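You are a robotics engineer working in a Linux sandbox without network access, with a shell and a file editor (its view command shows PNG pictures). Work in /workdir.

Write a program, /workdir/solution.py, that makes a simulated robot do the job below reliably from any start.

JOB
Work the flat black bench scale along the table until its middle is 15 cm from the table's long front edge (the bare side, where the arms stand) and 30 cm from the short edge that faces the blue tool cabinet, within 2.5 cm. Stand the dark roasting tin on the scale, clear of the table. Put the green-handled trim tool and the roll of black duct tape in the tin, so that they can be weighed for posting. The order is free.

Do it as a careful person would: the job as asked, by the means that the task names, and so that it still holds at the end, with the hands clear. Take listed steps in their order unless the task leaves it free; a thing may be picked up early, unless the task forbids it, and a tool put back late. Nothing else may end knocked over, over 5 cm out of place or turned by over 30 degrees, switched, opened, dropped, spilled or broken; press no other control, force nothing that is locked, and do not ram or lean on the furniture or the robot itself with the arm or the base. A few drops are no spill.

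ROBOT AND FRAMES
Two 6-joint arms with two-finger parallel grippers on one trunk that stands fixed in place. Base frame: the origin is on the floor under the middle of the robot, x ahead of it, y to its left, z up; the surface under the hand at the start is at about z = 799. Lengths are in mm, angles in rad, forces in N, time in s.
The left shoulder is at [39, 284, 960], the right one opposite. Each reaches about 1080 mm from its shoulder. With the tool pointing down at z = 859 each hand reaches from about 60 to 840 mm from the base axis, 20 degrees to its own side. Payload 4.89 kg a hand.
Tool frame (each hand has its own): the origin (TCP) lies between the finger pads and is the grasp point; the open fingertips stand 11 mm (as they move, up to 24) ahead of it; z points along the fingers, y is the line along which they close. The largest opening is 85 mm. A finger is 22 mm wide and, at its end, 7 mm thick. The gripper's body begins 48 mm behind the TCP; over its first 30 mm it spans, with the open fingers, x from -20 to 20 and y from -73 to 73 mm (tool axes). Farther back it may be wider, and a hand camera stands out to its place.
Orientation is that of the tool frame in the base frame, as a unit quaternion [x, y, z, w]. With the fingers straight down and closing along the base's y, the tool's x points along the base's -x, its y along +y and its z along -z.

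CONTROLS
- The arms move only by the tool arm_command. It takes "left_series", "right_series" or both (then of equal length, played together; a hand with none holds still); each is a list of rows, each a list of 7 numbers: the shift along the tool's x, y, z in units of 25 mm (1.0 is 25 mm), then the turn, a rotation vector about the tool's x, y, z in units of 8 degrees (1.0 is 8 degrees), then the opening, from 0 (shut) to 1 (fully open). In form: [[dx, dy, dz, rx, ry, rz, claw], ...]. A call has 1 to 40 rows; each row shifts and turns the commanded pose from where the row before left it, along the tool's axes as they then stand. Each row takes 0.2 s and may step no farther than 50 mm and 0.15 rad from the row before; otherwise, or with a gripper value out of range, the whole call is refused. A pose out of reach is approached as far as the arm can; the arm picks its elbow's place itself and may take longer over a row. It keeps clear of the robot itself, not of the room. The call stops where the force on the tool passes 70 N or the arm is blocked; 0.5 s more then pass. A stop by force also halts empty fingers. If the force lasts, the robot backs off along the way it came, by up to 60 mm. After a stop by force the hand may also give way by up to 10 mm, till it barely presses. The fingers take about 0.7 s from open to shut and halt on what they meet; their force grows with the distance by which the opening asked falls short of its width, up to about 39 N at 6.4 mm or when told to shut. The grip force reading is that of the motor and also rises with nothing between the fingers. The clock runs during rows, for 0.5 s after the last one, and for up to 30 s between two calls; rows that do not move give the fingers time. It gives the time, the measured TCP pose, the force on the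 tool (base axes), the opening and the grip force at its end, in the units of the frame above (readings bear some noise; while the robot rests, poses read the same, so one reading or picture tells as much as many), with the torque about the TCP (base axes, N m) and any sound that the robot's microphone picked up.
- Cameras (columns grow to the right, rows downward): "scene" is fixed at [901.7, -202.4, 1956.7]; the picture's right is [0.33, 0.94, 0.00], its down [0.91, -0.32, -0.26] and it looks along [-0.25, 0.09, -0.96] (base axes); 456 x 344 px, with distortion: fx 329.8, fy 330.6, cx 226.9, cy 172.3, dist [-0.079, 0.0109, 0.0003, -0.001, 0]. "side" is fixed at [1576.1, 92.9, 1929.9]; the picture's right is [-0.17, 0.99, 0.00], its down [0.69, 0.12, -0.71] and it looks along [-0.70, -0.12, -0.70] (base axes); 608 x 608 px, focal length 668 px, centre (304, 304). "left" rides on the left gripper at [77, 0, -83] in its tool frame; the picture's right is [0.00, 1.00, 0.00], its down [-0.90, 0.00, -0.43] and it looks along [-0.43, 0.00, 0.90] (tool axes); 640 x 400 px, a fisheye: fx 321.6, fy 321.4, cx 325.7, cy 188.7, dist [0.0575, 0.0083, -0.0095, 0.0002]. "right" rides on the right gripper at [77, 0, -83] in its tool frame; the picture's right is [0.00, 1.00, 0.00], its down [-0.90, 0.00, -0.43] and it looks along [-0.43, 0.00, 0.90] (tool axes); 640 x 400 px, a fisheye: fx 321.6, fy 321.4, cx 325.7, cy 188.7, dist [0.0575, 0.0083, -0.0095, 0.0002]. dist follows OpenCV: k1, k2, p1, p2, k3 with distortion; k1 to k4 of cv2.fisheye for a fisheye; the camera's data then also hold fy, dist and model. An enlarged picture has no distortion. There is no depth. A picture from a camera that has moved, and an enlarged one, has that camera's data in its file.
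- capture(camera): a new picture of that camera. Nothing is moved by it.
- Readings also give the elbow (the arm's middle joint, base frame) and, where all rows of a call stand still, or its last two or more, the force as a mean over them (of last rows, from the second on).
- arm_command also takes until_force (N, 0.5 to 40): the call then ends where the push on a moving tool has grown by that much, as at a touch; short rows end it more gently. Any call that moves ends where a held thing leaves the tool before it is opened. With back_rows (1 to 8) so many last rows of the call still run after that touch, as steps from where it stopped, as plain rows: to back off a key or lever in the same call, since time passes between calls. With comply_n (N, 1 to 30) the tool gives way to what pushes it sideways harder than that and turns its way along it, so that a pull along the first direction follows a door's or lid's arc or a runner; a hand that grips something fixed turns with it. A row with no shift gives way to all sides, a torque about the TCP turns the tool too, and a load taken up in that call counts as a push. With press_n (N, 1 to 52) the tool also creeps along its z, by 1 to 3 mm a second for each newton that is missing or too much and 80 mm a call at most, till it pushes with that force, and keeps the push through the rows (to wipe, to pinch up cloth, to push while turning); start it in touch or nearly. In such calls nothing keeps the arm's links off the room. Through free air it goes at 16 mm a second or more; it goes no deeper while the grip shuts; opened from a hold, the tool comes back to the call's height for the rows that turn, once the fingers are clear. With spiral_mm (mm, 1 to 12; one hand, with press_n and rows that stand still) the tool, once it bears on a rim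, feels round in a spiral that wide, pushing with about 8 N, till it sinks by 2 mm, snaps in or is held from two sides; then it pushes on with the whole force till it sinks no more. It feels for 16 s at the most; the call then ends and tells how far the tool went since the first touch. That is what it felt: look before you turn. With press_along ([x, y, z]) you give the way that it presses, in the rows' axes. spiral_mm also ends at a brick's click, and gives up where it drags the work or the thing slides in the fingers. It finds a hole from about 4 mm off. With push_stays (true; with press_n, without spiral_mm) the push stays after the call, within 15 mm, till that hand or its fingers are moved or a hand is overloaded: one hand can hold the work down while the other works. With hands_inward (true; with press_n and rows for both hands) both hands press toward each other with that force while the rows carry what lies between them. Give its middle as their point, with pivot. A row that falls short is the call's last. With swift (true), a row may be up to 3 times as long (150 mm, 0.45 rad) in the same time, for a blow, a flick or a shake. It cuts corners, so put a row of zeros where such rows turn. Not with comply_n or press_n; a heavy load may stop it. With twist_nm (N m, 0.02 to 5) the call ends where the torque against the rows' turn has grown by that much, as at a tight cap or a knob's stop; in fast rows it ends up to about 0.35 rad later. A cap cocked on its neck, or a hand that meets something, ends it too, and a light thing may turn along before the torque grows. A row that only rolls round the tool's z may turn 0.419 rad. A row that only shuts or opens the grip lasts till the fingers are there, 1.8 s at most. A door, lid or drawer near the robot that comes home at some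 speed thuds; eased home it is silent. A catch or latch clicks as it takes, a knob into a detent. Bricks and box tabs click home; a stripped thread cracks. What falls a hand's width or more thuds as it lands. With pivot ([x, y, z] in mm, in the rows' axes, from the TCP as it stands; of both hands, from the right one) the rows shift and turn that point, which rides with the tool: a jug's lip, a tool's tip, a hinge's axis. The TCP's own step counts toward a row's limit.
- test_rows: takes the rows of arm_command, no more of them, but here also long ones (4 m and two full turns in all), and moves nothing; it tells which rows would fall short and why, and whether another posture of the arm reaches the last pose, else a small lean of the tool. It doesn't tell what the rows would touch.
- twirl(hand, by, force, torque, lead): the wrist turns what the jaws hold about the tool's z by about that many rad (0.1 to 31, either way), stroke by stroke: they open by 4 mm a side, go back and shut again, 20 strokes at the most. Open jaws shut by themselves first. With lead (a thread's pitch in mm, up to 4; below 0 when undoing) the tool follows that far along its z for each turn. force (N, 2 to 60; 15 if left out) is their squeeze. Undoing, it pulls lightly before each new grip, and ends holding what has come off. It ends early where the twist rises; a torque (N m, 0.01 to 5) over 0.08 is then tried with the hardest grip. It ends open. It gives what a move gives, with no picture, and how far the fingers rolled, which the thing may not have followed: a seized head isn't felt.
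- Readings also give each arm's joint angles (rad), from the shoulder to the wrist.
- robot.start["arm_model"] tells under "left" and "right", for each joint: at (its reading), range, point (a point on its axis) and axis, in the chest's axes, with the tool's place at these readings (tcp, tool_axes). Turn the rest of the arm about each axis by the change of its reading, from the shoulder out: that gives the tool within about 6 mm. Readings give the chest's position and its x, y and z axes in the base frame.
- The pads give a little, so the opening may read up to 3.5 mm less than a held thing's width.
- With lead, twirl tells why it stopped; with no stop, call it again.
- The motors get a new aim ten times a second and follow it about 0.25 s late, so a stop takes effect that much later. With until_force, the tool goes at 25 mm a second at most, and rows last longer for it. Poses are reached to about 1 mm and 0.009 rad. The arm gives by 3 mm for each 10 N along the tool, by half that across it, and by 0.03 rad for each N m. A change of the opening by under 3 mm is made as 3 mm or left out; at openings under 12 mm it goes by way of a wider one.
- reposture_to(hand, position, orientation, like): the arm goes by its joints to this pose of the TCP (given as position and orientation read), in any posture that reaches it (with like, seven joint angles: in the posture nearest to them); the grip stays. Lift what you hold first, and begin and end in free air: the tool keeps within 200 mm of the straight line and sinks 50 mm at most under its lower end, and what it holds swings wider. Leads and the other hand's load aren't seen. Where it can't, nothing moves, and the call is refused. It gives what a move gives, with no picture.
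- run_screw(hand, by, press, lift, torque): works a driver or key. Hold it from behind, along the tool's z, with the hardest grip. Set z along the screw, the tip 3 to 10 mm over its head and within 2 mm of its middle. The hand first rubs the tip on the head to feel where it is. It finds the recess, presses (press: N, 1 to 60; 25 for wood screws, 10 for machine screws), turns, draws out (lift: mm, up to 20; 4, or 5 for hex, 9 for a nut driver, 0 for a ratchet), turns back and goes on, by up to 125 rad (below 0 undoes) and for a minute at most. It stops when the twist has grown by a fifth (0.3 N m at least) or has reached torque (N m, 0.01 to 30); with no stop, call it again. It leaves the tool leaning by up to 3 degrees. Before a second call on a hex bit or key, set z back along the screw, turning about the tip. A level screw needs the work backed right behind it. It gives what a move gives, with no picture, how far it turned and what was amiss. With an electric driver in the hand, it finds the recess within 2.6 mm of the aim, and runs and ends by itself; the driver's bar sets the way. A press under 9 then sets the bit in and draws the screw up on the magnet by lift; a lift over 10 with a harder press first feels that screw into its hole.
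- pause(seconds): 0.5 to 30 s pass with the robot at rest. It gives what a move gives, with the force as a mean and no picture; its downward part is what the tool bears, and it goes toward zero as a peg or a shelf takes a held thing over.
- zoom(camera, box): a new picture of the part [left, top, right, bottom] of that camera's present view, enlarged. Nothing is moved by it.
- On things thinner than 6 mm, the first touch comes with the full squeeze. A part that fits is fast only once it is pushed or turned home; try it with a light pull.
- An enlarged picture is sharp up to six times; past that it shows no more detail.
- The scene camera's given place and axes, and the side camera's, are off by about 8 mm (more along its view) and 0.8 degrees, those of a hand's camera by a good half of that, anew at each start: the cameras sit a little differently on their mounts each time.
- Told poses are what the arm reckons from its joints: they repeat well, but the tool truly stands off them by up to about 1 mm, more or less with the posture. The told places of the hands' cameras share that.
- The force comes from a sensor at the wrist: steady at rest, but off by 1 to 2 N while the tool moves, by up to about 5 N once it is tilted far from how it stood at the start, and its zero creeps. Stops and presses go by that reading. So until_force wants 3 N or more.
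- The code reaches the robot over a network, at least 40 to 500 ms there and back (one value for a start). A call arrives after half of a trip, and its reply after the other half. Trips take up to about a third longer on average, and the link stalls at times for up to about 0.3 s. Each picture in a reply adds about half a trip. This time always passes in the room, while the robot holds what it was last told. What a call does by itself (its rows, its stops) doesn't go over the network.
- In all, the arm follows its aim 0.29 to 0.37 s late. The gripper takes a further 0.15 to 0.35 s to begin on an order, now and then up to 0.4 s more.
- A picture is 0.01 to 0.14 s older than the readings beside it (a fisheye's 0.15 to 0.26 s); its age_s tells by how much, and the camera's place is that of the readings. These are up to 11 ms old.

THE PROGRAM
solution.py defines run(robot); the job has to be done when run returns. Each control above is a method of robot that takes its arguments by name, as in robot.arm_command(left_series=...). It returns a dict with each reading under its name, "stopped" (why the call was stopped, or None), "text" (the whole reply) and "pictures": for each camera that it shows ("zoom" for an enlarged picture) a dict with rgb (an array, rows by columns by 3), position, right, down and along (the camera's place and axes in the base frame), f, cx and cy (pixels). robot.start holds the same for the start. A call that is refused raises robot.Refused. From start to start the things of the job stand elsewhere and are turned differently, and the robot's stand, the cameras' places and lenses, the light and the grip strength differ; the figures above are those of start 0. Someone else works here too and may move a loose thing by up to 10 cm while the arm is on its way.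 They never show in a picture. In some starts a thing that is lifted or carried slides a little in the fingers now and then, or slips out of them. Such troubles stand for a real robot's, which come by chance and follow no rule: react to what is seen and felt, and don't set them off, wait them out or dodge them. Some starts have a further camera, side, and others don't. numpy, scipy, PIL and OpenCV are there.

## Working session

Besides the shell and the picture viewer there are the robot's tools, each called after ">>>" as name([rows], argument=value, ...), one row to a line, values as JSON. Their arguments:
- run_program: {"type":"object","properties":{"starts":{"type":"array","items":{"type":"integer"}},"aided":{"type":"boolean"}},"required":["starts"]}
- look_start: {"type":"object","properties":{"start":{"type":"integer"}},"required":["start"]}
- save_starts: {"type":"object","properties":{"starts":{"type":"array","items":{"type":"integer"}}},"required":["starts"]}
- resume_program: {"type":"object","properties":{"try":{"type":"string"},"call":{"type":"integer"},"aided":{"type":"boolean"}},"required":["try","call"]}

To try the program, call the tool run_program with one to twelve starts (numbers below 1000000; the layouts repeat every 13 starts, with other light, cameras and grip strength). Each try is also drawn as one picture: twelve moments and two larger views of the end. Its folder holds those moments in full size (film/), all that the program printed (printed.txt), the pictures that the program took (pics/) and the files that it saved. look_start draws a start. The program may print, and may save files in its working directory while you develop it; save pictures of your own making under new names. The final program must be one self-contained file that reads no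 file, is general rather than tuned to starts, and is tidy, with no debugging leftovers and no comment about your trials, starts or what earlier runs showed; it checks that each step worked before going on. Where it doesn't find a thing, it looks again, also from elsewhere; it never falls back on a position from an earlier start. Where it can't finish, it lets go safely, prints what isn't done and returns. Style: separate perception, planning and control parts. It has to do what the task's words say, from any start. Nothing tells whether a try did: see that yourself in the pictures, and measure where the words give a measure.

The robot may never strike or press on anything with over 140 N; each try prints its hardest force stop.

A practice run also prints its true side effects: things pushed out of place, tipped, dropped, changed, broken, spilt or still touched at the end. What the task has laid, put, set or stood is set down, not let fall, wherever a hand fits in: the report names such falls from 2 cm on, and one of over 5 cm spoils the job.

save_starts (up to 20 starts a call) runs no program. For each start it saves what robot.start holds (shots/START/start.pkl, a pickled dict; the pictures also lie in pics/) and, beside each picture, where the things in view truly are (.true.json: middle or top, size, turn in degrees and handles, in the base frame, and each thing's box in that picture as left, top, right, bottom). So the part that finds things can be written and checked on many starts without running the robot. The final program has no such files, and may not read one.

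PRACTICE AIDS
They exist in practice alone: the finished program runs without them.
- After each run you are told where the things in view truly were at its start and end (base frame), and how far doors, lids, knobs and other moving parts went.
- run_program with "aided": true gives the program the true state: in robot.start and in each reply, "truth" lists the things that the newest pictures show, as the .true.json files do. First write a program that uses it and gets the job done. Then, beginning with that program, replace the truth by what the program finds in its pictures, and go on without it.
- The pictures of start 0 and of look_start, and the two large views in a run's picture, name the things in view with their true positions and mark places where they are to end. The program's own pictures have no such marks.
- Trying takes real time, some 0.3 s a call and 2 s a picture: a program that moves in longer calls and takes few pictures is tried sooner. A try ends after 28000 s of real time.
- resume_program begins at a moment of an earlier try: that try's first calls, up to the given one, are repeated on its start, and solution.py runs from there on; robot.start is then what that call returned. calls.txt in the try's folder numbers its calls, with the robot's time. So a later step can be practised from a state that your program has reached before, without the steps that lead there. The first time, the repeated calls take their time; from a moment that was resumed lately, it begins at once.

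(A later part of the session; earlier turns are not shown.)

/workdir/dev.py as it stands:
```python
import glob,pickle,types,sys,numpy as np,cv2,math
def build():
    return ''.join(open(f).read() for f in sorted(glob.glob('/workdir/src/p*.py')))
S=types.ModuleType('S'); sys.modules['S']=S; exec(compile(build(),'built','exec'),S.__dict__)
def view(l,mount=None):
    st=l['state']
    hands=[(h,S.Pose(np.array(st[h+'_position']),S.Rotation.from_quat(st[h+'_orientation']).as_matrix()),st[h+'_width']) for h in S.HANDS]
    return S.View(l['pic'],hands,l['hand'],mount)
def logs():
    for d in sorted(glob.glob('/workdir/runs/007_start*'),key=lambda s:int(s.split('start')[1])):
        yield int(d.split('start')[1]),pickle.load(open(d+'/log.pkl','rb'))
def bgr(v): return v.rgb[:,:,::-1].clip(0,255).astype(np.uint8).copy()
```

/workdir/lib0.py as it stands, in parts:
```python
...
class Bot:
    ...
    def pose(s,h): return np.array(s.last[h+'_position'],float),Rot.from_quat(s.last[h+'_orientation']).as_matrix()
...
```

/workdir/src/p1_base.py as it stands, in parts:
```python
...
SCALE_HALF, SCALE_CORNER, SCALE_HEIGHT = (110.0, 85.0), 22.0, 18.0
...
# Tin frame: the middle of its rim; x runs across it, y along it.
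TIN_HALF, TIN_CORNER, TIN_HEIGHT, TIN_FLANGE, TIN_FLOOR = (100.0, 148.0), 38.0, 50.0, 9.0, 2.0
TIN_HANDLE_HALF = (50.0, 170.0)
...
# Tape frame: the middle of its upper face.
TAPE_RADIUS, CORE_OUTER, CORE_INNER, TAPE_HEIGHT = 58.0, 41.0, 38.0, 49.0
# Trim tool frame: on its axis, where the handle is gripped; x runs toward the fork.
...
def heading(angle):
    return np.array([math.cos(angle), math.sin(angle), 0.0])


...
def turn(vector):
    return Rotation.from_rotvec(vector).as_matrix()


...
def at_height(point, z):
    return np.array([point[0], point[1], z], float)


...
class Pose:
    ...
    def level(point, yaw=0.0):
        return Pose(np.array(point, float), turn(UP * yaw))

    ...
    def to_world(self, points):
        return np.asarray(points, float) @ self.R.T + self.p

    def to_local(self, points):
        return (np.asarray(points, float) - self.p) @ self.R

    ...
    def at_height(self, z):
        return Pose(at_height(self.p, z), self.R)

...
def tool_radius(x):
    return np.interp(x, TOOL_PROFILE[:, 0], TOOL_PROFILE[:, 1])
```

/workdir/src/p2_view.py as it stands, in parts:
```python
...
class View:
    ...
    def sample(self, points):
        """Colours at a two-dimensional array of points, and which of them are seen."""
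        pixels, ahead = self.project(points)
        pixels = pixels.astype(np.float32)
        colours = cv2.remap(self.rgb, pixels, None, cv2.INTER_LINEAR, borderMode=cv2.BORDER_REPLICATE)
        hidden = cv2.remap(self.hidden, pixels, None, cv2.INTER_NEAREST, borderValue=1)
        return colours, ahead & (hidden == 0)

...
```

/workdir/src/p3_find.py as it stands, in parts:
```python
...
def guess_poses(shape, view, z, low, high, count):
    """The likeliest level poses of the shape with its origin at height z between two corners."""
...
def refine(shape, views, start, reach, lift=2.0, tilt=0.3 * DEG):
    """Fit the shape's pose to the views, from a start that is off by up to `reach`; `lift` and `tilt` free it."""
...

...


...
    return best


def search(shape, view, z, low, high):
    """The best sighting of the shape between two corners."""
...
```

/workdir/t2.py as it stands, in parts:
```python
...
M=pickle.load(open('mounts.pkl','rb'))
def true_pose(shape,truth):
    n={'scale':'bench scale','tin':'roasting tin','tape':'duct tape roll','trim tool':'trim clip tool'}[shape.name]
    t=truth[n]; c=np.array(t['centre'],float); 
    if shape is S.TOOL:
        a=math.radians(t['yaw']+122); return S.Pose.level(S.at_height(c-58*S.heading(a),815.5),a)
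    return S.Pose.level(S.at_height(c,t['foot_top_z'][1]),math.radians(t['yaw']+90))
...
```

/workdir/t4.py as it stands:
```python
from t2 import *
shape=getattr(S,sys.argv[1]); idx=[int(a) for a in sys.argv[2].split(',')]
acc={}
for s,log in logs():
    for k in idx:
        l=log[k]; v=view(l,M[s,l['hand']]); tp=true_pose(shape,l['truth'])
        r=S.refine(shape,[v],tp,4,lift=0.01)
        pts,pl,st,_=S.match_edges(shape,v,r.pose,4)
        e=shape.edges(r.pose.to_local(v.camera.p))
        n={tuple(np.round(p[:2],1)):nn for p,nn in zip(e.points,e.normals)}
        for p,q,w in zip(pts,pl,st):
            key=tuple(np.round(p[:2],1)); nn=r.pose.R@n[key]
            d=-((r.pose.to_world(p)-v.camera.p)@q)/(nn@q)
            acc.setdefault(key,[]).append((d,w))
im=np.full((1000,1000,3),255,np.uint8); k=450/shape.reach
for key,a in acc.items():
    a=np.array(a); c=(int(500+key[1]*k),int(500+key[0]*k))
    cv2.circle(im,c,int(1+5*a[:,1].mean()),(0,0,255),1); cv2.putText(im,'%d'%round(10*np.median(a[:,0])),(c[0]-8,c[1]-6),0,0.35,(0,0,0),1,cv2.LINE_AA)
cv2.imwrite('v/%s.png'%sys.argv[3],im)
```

View /workdir/v/a.png

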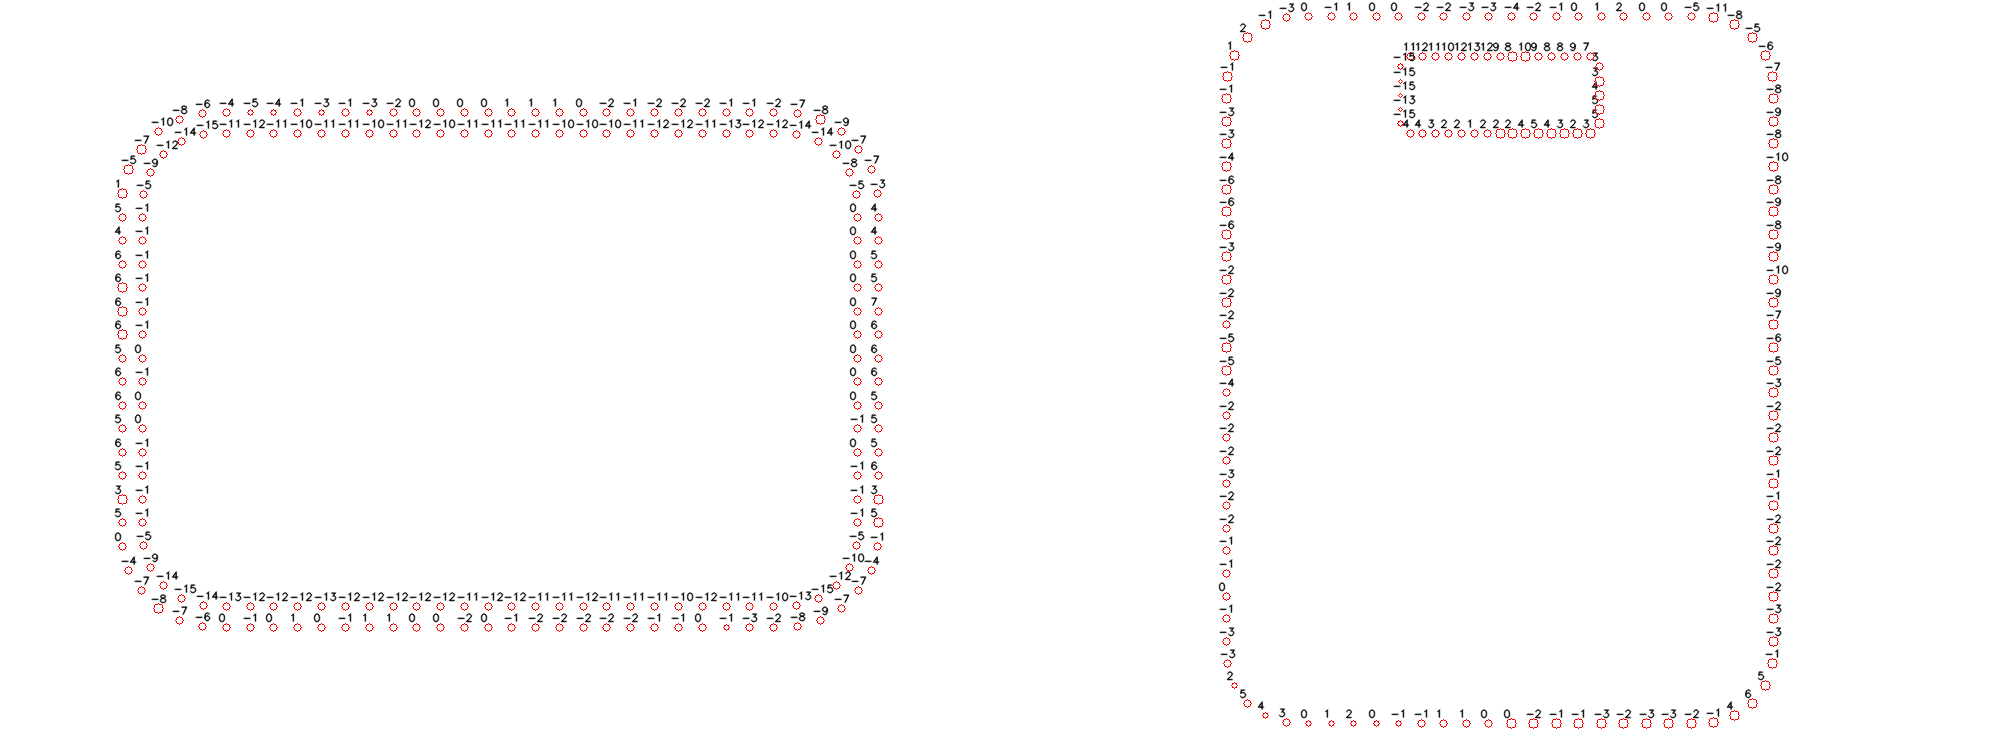

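```bash
cd /workdir && python3 - <<'E'
s=open('src/p1_base.py').read()
s=s.replace("(100.0, 147.0), 36.0, 50.0, 8.0, 2.0","(100.0, 148.0), 38.0, 50.0, 9.0, 2.0")
s=s.replace("DISPLAY_X, DISPLAY_HALF = -85.5, (12.0, 31.0)","DISPLAY_X, DISPLAY_HALF = -86.0, (12.5, 31.0)")
open('src/p1_base.py','w').write(s)
s=open('src/p3_find.py').read()
old=s[s.index("def search(shape"):]
new='''def best_of(sightings):
    return max(sightings, key=lambda sighting: sighting.fit * sighting.seen ** 0.3)


def settle(shape, views, start, reach, **freedom):
    """Like refine, but also tries the neighbouring fits, since a fit can lock on to the wrong one of two edges."""
    best = refine(shape, views, start, reach, **freedom)
    for _ in range(2):
        shifts = [best.pose.R @ heading(k * math.pi / 2) * 9 for k in range(4)]
        best = best_of([best] + [refine(shape, views, Pose(at_height(best.pose.p + shift, start.p[2]), best.pose.R),
                                        4, **freedom) for shift in shifts])
    return best


def search(shape, view, z, low, high):
    """The best sighting of the shape between two corners."""
    best = best_of([refine(shape, [view], guess, 7) for guess in guess_poses(shape, view, z, low, high, 5)])
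    return settle(shape, [view], Pose.level(at_height(best.pose.p, z), best.pose.yaw), 4)
'''
s=s.replace(old,new)
open('src/p3_find.py','w').write(s)
E
python3 t2.py TIN 8,14 | awk '{print}' | cut -c1-75; python3 t2.py TAPE 1,4,5 | cut -c1-120; python3 t4.py TAPE 4,5 a
```

```text
0 8 err [ 0.  -0.5 -0.8] yaw 0.1 fit 1.00 seen 0.66 t 0.6 | free z [ 0.1 -0
0 14 err [ 0.1 -0.4 -0.9] yaw 0.2 fit 0.94 seen 1.00 t 0.6 | free z [ 0.2 -
1 8 err [ 0.1  0.2 -0.7] yaw 0.1 fit 0.95 seen 0.96 t 0.6 | free z [ 0.  -0
1 14 err [ 0.1  0.3 -0.7] yaw 0.1 fit 0.94 seen 1.00 t 0.6 | free z [ 0.  -
3 8 err [ 0.2 -0.5 -1.2] yaw 0.2 fit 0.95 seen 1.00 t 0.6 | free z [-0.1  0
3 14 err [ 0.3 -0.5 -1. ] yaw 0.2 fit 0.95 seen 1.00 t 0.6 | free z [-0.2  
4 8 err [-0.3 -1.9 -0.3] yaw 0.1 fit 0.88 seen 1.00 t 0.6 | free z [ 0.6  1
4 14 err [-0.5 -1.8 -0.5] yaw 0.1 fit 0.90 seen 1.00 t 0.6 | free z [ 0.6  
5 8 err [-0.3 -0.1 -1.4] yaw -0.3 fit 0.96 seen 1.00 t 0.6 | free z [-0.1 -
5 14 err [-0.3 -0.2 -1. ] yaw -0.3 fit 0.96 seen 1.00 t 0.6 | free z [-0.1 
6 8 err [-0.4  0.9 -0.9] yaw 0.2 fit 0.90 seen 1.00 t 0.5 | free z [ 0.   1
6 14 err [0.3 0.5 0.3] yaw 0.2 fit 1.00 seen 1.00 t 0.6 | free z [0.4 0.4 0
7 8 err [ 0.5  0.3 -0.5] yaw 0.4 fit 0.96 seen 1.00 t 0.5 | free z [-0.5 -0
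7 14 err [0.6 0.5 0. ] yaw 0.4 fit 0.87 seen 1.00 t 0.5 | free z [-0.6 -0.5
8 8 err [-0.7 -0.5 -1.2] yaw -0.0 fit 0.96 seen 1.00 t 0.5 | free z [ 0.9 -
8 14 err [-0.1 -0.6 -1.1] yaw -0.1 fit 0.92 seen 1.00 t 0.5 | free z [ 0.5 
10 8 err [ 0.1  0.  -0.8] yaw -0.2 fit 0.90 seen 0.86 t 0.5 | free z [ 0.2 
10 14 err [-0.5  0.3 -0.7] yaw -0.2 fit 0.87 seen 1.00 t 0.5 | free z [-0.5
11 8 err [ 0.6 -0.2 -0.9] yaw -0.3 fit 0.92 seen 0.81 t 0.5 | free z [ 0.2 
11 14 err [ 0.8 -0.4 -0.6] yaw -0.2 fit 0.87 seen 1.00 t 0.5 | free z [ 0.3
12 8 err [ 0.1  0.1 -1.6] yaw 0.4 fit 0.95 seen 0.92 t 0.5 | free z [ 0.3  
12 14 err [-0.1  0.3 -1.1] yaw 0.4 fit 0.98 seen 1.00 t 0.5 | free z [-0.1 
15 8 err [ 0.4  0.8 -0.6] yaw 0.4 fit 0.99 seen 0.92 t 0.5 | free z [ 0.5  
15 14 err [0.6 0.5 0.1] yaw 0.4 fit 1.00 seen 1.00 t 0.5 | free z [0.7 0.5 
0 1 err [-0.8 -0.6  2.3] yaw 0.0 fit 1.00 seen 1.00 t 0.3 | free z [-2.6 -0.1  5.1] 1.0
0 4 err [ 0.2 -0.4  2.1] yaw 0.0 fit 1.00 seen 1.00 t 0.3 | free z [ 0.1 -0.4  2.4] 1.0
0 5 err [ 0.  -0.2  1.6] yaw -0.0 fit 1.00 seen 0.76 t 0.3 | free z [ 0.  -0.3  1.7] 1.0
1 1 err [ 1.9 -0.4  1.8] yaw 0.0 fit 1.00 seen 0.97 t 0.3 | free z [-3.5  0.9  4.4] 1.0
1 4 err [0.5 0.4 1.8] yaw 0.0 fit 1.00 seen 1.00 t 0.3 | free z [-0.7 -0.3  2.1] 1.0
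1 5 err [ 0.8 -0.5  1.3] yaw 0.0 fit 1.00 seen 0.79 t 0.3 | free z [-0.8  0.6  1.4] 1.0
3 1 err [-0.9  0.5  1.2] yaw 0.0 fit 1.00 seen 0.72 t 0.3 | free z [-3.8  1.1  4.9] 1.0
3 4 err [-0.5  0.1  2. ] yaw -0.0 fit 1.00 seen 1.00 t 0.3 | free z [-0.6  0.1  2.2] 1.0
3 5 err [-0.4  1.2  2.1] yaw 0.0 fit 1.00 seen 0.74 t 0.3 | free z [-0.4  1.2  2.2] 1.0
4 1 err [-0.9  3.   2.8] yaw 0.0 fit 1.00 seen 1.00 t 0.3 | free z [-4.6  2.9  7.5] 1.0
4 4 err [0.  2.4 3. ] yaw 0.0 fit 1.00 seen 1.00 t 0.3 | free z [-0.3  2.4  3.5] 1.0
4 5 err [-0.1  3.7  3. ] yaw 0.0 fit 0.97 seen 0.76 t 0.3 | free z [-0.1  3.6  3.2] 0.97
5 1 err [-2.6  0.4  1.9] yaw 0.0 fit 1.00 seen 1.00 t 0.3 | free z [-4.6  0.7  4.4] 1.0
5 4 err [-0.9  0.2  2. ] yaw -0.0 fit 1.00 seen 1.00 t 0.3 | free z [-1.1  0.2  2.3] 1.0
5 5 err [-1.1  1.1  1.6] yaw 0.0 fit 1.00 seen 0.88 t 0.3 | free z [-1.1  1.1  1.7] 1.0
6 1 err [-1.1 -1.2  1.8] yaw 0.0 fit 0.98 seen 1.00 t 0.3 | free z [-2.2  1.7  4. ] 0.98
6 4 err [-1.1 -0.3  1.1] yaw -0.0 fit 0.98 seen 1.00 t 0.3 | free z [-0.2  1.2  1.3] 0.98
6 5 err [-1.1 -1.6  1.3] yaw -0.0 fit 1.00 seen 0.40 t 0.3 | free z [-2.6  0.8  2.9] 0.96
7 1 err [-0.7  0.7  0.8] yaw -0.0 fit 1.00 seen 0.61 t 0.3 | free z [-3.1  2.4  6.5] 1.0
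7 4 err [-0.8 -0.5  2.1] yaw -0.0 fit 0.98 seen 1.00 t 0.3 | free z [ 0.  -0.9  2.6] 0.98
7 5 err [-0.3  0.5  2. ] yaw 0.0 fit 0.99 seen 0.76 t 0.3 | free z [-0.6 -0.3  2.2] 0.99
8 1 err [-1.2 -1.6  0.3] yaw -0.0 fit 0.99 seen 0.51 t 0.3 | free z [-4.   3.2  5.7] 1.0
8 4 err [-0.4 -0.9  2.5] yaw -0.0 fit 0.99 seen 1.00 t 0.3 | free z [0.1 0.9 2.9] 0.99
8 5 err [ 0.4 -2.3  2.2] yaw 0.0 fit 0.99 seen 0.77 t 0.3 | free z [-0.5  2.3  2.3] 0.99
10 1 err [-2.1  0.7  2.2] yaw -0.0 fit 1.00 seen 1.00 t 0.3 | free z [-6.2  1.3  6.4] 1.0
10 4 err [-0.9  0.5  2.9] yaw 0.0 fit 1.00 seen 1.00 t 0.3 | free z [-1.2  0.6  3.4] 0.99
10 5 err [-1.5  1.5  2.8] yaw 0.0 fit 1.00 seen 0.77 t 0.3 | free z [-1.6  1.4  3. ] 1.0
11 1 err [-1.3  0.8  1.6] yaw -0.0 fit 1.00 seen 1.00 t 0.3 | free z [-2.4  0.8  3.4] 1.0
11 4 err [-0.4  1.1  1.1] yaw 0.0 fit 1.00 seen 1.00 t 0.3 | free z [-0.5  1.1  1.3] 1.0
11 5 err [-0.5  1.5  1.1] yaw 0.0 fit 1.00 seen 0.75 t 0.3 | free z [-0.5  1.5  1.1] 1.0
12 1 err [-2.2  0.   1.9] yaw 0.0 fit 0.99 seen 0.92 t 0.3 | free z [-7.   1.3  6.9] 1.0
12 4 err [-0.3  0.1  2.9] yaw 0.0 fit 1.00 seen 1.00 t 0.3 | free z [-0.5  0.1  3.4] 1.0
12 5 err [-0.4  1.3  2.5] yaw -0.0 fit 1.00 seen 0.84 t 0.3 | free z [-0.4  1.3  2.6] 1.0
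15 1 err [-0.3  1.7  2.3] yaw 0.0 fit 1.00 seen 1.00 t 0.3 | free z [-4.   2.2  6.3] 1.0
15 4 err [0.7 1.5 3. ] yaw 0.0 fit 1.00 seen 1.00 t 0.3 | free z [0.5 1.5 3.5] 1.0
15 5 err [0.3 3.3 2.9] yaw -0.0 fit 1.00 seen 0.74 t 0.3 | free z [0.3 3.3 3.1] 1.0
```

```bash
cd /workdir && sed -i 's/58.0, 41.0, 38.0, 49.0/58.0, 41.6, 38.0, 49.0/' src/p1_base.py && python3 t2.py TOOL 9,12,13 | cut -c1-120 && cat > t5.py <<'E'
from t2 import *
ims=[]
for s,log in logs():
    if s not in (0,3,7,10): continue
    l=log[13]; v=view(l,M[s,l['hand']]); tp=true_pose(S.TOOL,l['truth'])
    r=S.refine(S.TOOL,[v],tp,4,tilt=0.05)
    print(s,np.round(tp.to_local(r.pose.p),1),np.degrees(np.arcsin(r.pose.R[2,0])).round(1),r.fit)
    x=np.arange(-70,80,0.16); ph=np.radians(np.arange(-90,90,0.75))
    X,P=np.meshgrid(x,ph); R=S.tool_radius(X)
    c,_=v.sample(r.pose.to_world(np.stack([X,R*np.sin(P),R*np.cos(P)],-1)))
    im=c[:,:,::-1].astype(np.uint8).copy()
    for xx in range(-60,80,10): cv2.putText(im,str(xx),(int((xx+70)/0.16),12),0,0.4,(0,0,255)); cv2.line(im,(int((xx+70)/0.16),0),(int((xx+70)/0.16),240),(255,255,255) if xx==0 else (90,90,160))
    for pp in range(-60,90,30): cv2.line(im,(0,int((pp+90)/0.75)),(1000,int((pp+90)/0.75)),(90,90,160))
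    x=np.arange(-75,200,0.3); y=np.arange(-36,36,0.3); X,Y=np.meshgrid(x,y)
    l=log[12]; v=view(l,M[s,l['hand']])
    c,_=v.sample(r.pose.to_world(np.stack([X,Y,0*X],-1))); im2=c[:,:,::-1].astype(np.uint8).copy()
    for xx in range(-60,200,20): cv2.putText(im2,str(xx),(int((xx+75)/0.3),12),0,0.4,(0,0,255)); cv2.line(im2,(int((xx+75)/0.3),0),(int((xx+75)/0.3),240),(90,90,160))
    ims.append(np.hstack([im,im2]))
cv2.imwrite('v/a.png',np.vstack(ims))
E
python3 t5.py
```

```text
0 9 err [-3.  0.  0.] yaw 0.5 fit 0.87 seen 1.00 t 0.9 | free z [-2.6 -1.7 -0.2] 0.87
0 12 err [-3.1  0.7  0.6] yaw -0.2 fit 0.85 seen 1.00 t 0.9 | free z [-3.1 -1.1  1.8] 0.87
0 13 err [-3.2  0.6  1.6] yaw -0.1 fit 0.85 seen 1.00 t 0.9 | free z [-3.2 -1.2  2.5] 0.86
1 9 err [-3.2  0.1 -0.2] yaw 0.6 fit 0.88 seen 1.00 t 0.8 | free z [-1.9 -2.4 -4.5] 0.81
1 12 err [-3.3  1.   0.6] yaw -0.4 fit 0.82 seen 1.00 t 0.8 | free z [-3.4 -0.9  1.9] 0.83
1 13 err [-3.3  1.4  1.6] yaw -0.3 fit 0.86 seen 1.00 t 0.8 | free z [-3.6 -0.7  2.4] 0.84
3 9 err [-2.7  0.9 -0.1] yaw 1.5 fit 0.79 seen 1.00 t 0.8 | free z [  0.2  -5.8 -13.8] 0.76
3 12 err [-3.   2.2  0.5] yaw -0.3 fit 0.88 seen 1.00 t 0.8 | free z [-3.9  0.2  1.6] 0.89
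3 13 err [-3.4  2.2  1.2] yaw -0.3 fit 0.85 seen 1.00 t 0.8 | free z [-4.1 -0.   1.9] 0.87
4 9 err [-1.2  1.5  0.1] yaw 0.6 fit 0.84 seen 1.00 t 0.8 | free z [-2.3  0.7  2.3] 0.84
4 12 err [-1.8  1.6  0.9] yaw -0.2 fit 0.82 seen 1.00 t 0.8 | free z [-2.5  0.4  2.7] 0.84
4 13 err [-1.8  1.9  2.1] yaw 0.0 fit 0.84 seen 1.00 t 0.8 | free z [-2.7  0.6  3. ] 0.85
5 9 err [-2.7 -0.1 -0.2] yaw 0.9 fit 0.86 seen 1.00 t 0.8 | free z [-1.9 -2.1 -3. ] 0.8
5 12 err [-3.   1.8  0.8] yaw -0.2 fit 0.84 seen 1.00 t 0.8 | free z [-3.6 -0.1  2.1] 0.84
5 13 err [-3.1  2.1  1.8] yaw -0.1 fit 0.87 seen 1.00 t 0.8 | free z [-3.8  0.2  2.6] 0.87
6 9 err [-2.1  0.7  0.2] yaw 0.4 fit 0.80 seen 1.00 t 0.8 | free z [-2.6 -0.4  2.9] 0.79
6 12 err [-2.   1.3  1.2] yaw -0.2 fit 0.81 seen 1.00 t 0.8 | free z [-2.5  0.   3.5] 0.82
6 13 err [-2.   1.4  2.5] yaw -0.1 fit 0.84 seen 1.00 t 0.8 | free z [-2.6  0.1  3.9] 0.84
7 9 err [-2.5 -0.5 -0.2] yaw 2.1 fit 0.81 seen 1.00 t 0.8 | free z [  0.1  -7.3 -13.2] 0.72
7 12 err [-3.7  1.1  0.9] yaw -0.1 fit 0.86 seen 1.00 t 0.8 | free z [-3.9 -1.1  2.5] 0.85
7 13 err [-4.   1.2  2. ] yaw -0.1 fit 0.84 seen 1.00 t 0.8 | free z [-4.2 -1.1  3.1] 0.85
8 9 err [-28.9  -2.4  -0.3] yaw -177.0 fit 0.71 seen 1.00 t 0.8 | free z [-13.  -20.4 -16.6] 0.74
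8 12 err [-2.7  0.6  0.4] yaw -0.3 fit 0.86 seen 1.00 t 0.9 | free z [-2.7 -1.   1.3] 0.85
8 13 err [-3.1  0.8  1.1] yaw -0.1 fit 0.83 seen 1.00 t 0.9 | free z [-3.1 -1.   1.7] 0.84
10 9 err [-2.7  0.7 -0.2] yaw 1.3 fit 0.82 seen 1.00 t 0.8 | free z [ 0.6 -2.9 -9.4] 0.74
10 12 err [-3.2  1.4  0.6] yaw -0.2 fit 0.86 seen 1.00 t 0.9 | free z [-3.5 -0.5  1.7] 0.89
10 13 err [-3.6  1.6  1.5] yaw -0.1 fit 0.85 seen 1.00 t 0.9 | free z [-3.9 -0.6  2.1] 0.87
11 9 err [-2.7  1.5  0.3] yaw -0.1 fit 0.84 seen 1.00 t 0.8 | free z [-3.3 -0.   3.2] 0.85
11 12 err [-2.6  1.9  0.7] yaw -0.3 fit 0.83 seen 1.00 t 0.8 | free z [-3.3  0.2  2.2] 0.82
11 13 err [-2.7  2.1  1.6] yaw -0.2 fit 0.85 seen 1.00 t 0.9 | free z [-3.4  0.3  2.5] 0.84
12 9 err [-28.6  -1.4  -0.4] yaw -177.3 fit 0.75 seen 1.00 t 0.9 | free z [-14.9 -19.6 -15.8] 0.78
12 12 err [-3.2  1.1  0.6] yaw -0.2 fit 0.82 seen 1.00 t 0.8 | free z [-3.4 -0.8  1.8] 0.83
12 13 err [-3.8  1.3  1.7] yaw -0.2 fit 0.81 seen 1.00 t 0.9 | free z [-3.9 -1.   2.5] 0.82
15 9 err [-1.6 -0.1 -0.2] yaw 1.6 fit 0.87 seen 1.00 t 0.8 | free z [ 1.3 -2.5 -7.2] 0.79
15 12 err [-2.2  1.4  0.9] yaw -0.2 fit 0.83 seen 1.00 t 0.9 | free z [-2.8 -0.1  2.8] 0.87
15 13 err [-2.4  1.3  2.2] yaw -0.1 fit 0.83 seen 1.00 t 0.9 | free z [-2.8 -0.2  3.3] 0.83
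0 [-3.3  0.6  1.5] -0.7 0.84306777
3 [-3.4  2.2  1.3] -0.8 0.8499803
7 [-4.1  1.2  2.1] -0.9 0.84387827
10 [-3.6  1.6  1.5] -1.0 0.8306064
```

View /workdir/v/a.png

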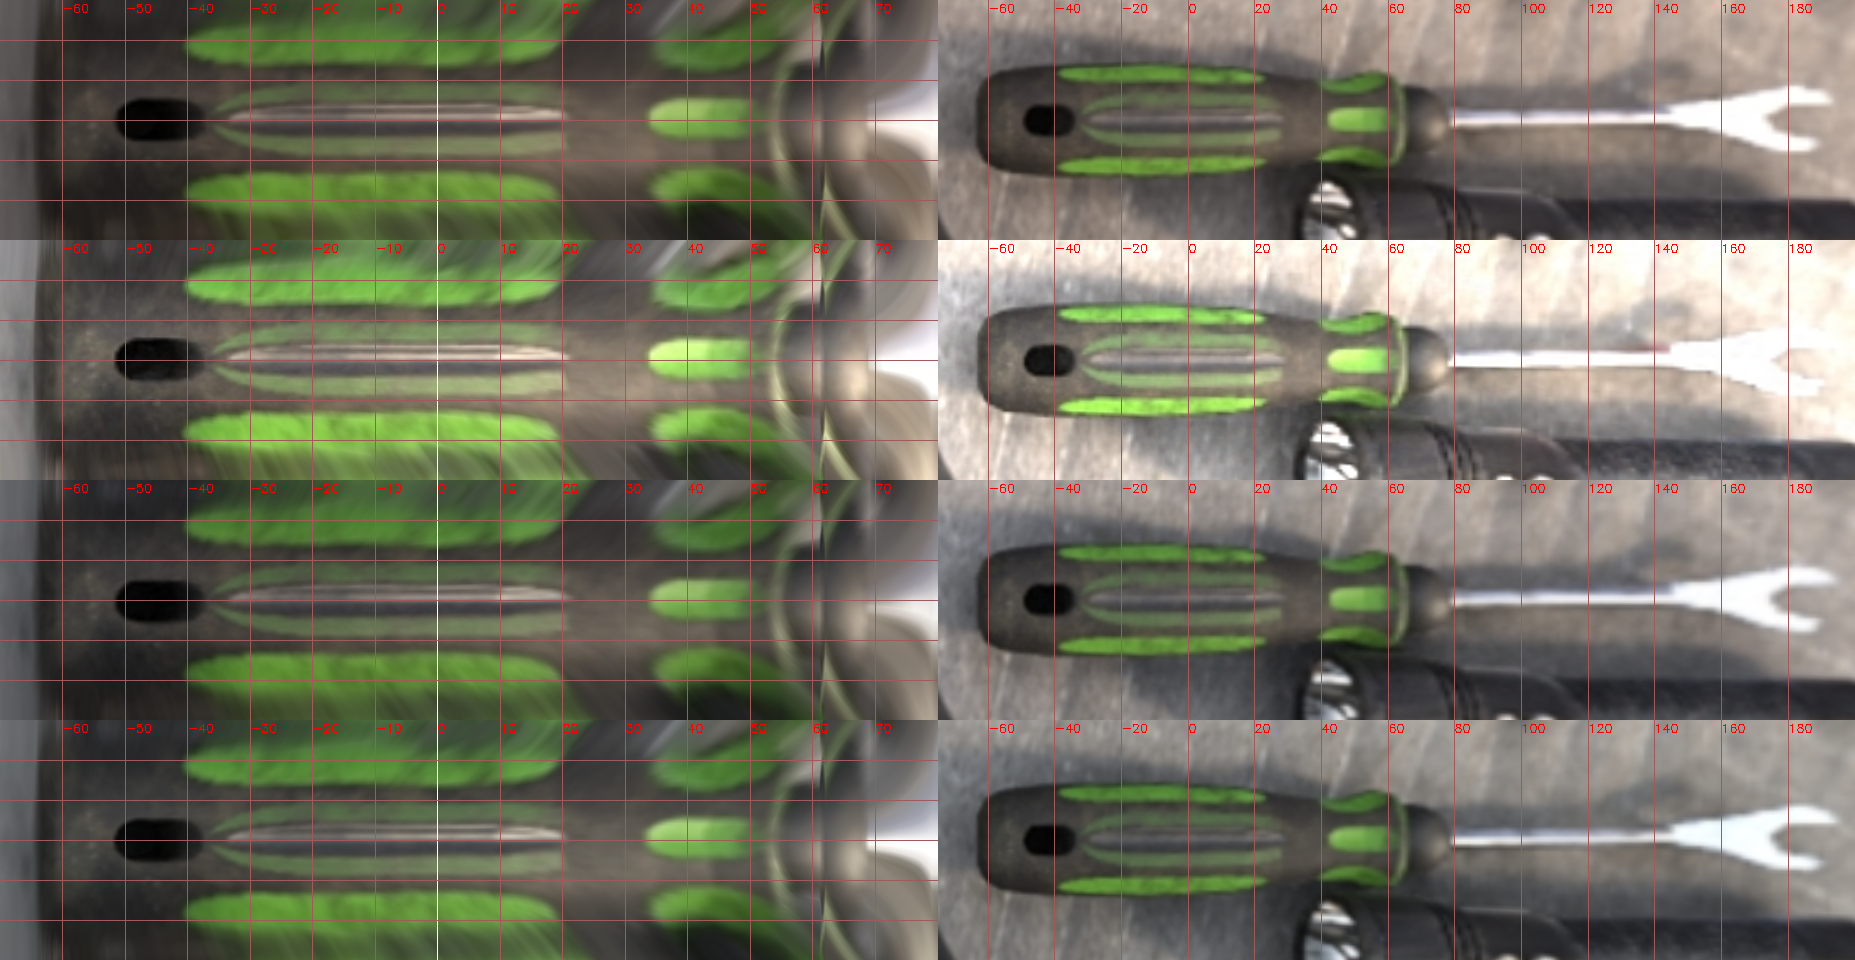

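```bash
cd /workdir && cat > t5.py <<'E'
from t2 import *
ims=[]
for s,log in logs():
    if s not in (0,10): continue
    tp=true_pose(S.TOOL,log[13]['truth'])
    tp=S.Pose(S.at_height(tp.to_world([-3,0,0]),815),tp.R@S.turn(np.array([0,1.8*S.DEG,0])))
    vs=[view(log[k],M[s,'left']) for k in (12,13)]
    r=S.refine(S.TOOL,vs,tp,4,lift=0.01,tilt=1e-4)
    print(s,np.round(tp.to_local(r.pose.p),1),r.fit)
    for k in (12,13,11 if s==0 else 9):
      v=view(log[k],M[s,'left'])
      x=np.arange(-70,80,0.16); ph=np.radians(np.arange(-90,90,0.9))
      X,P=np.meshgrid(x,ph); R=S.tool_radius(X)
      c,_=v.sample(r.pose.to_world(np.stack([X,R*np.sin(P),0.9*R*np.cos(P)],-1)))
      im=c[:,:,::-1].astype(np.uint8).copy()
      for xx in range(-60,80,10): cv2.putText(im,str(xx),(int((xx+70)/0.16),12),0,0.4,(0,0,255)); cv2.line(im,(int((xx+70)/0.16),0),(int((xx+70)/0.16),240),(255,255,255) if xx==0 else (90,90,160))
      for pp in range(-60,90,30): cv2.line(im,(0,int((pp+90)/0.9)),(1000,int((pp+90)/0.9)),(90,90,160))
      x=np.arange(-75,210,0.3); y=np.arange(-30,30,0.3); X,Y=np.meshgrid(x,y)
      c,_=v.sample(r.pose.to_world(np.stack([X,Y,0*X],-1))); im2=c[:,:,::-1].astype(np.uint8).copy()
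      for xx in range(-60,210,20): cv2.putText(im2,str(xx),(int((xx+75)/0.3),12),0,0.4,(0,0,255)); cv2.line(im2,(int((xx+75)/0.3),0),(int((xx+75)/0.3),240),(90,90,160))
      cv2.line(im2,(0,100),(1000,100),(90,90,160))
      ims.append(np.hstack([im,im2]))
cv2.imwrite('v/a.png',np.vstack(ims))
E
python3 t5.py
```

```text
0 [-0.1  0.6 -0. ] 0.81808233
10 [-0.4  1.5 -0. ] 0.8245335
```

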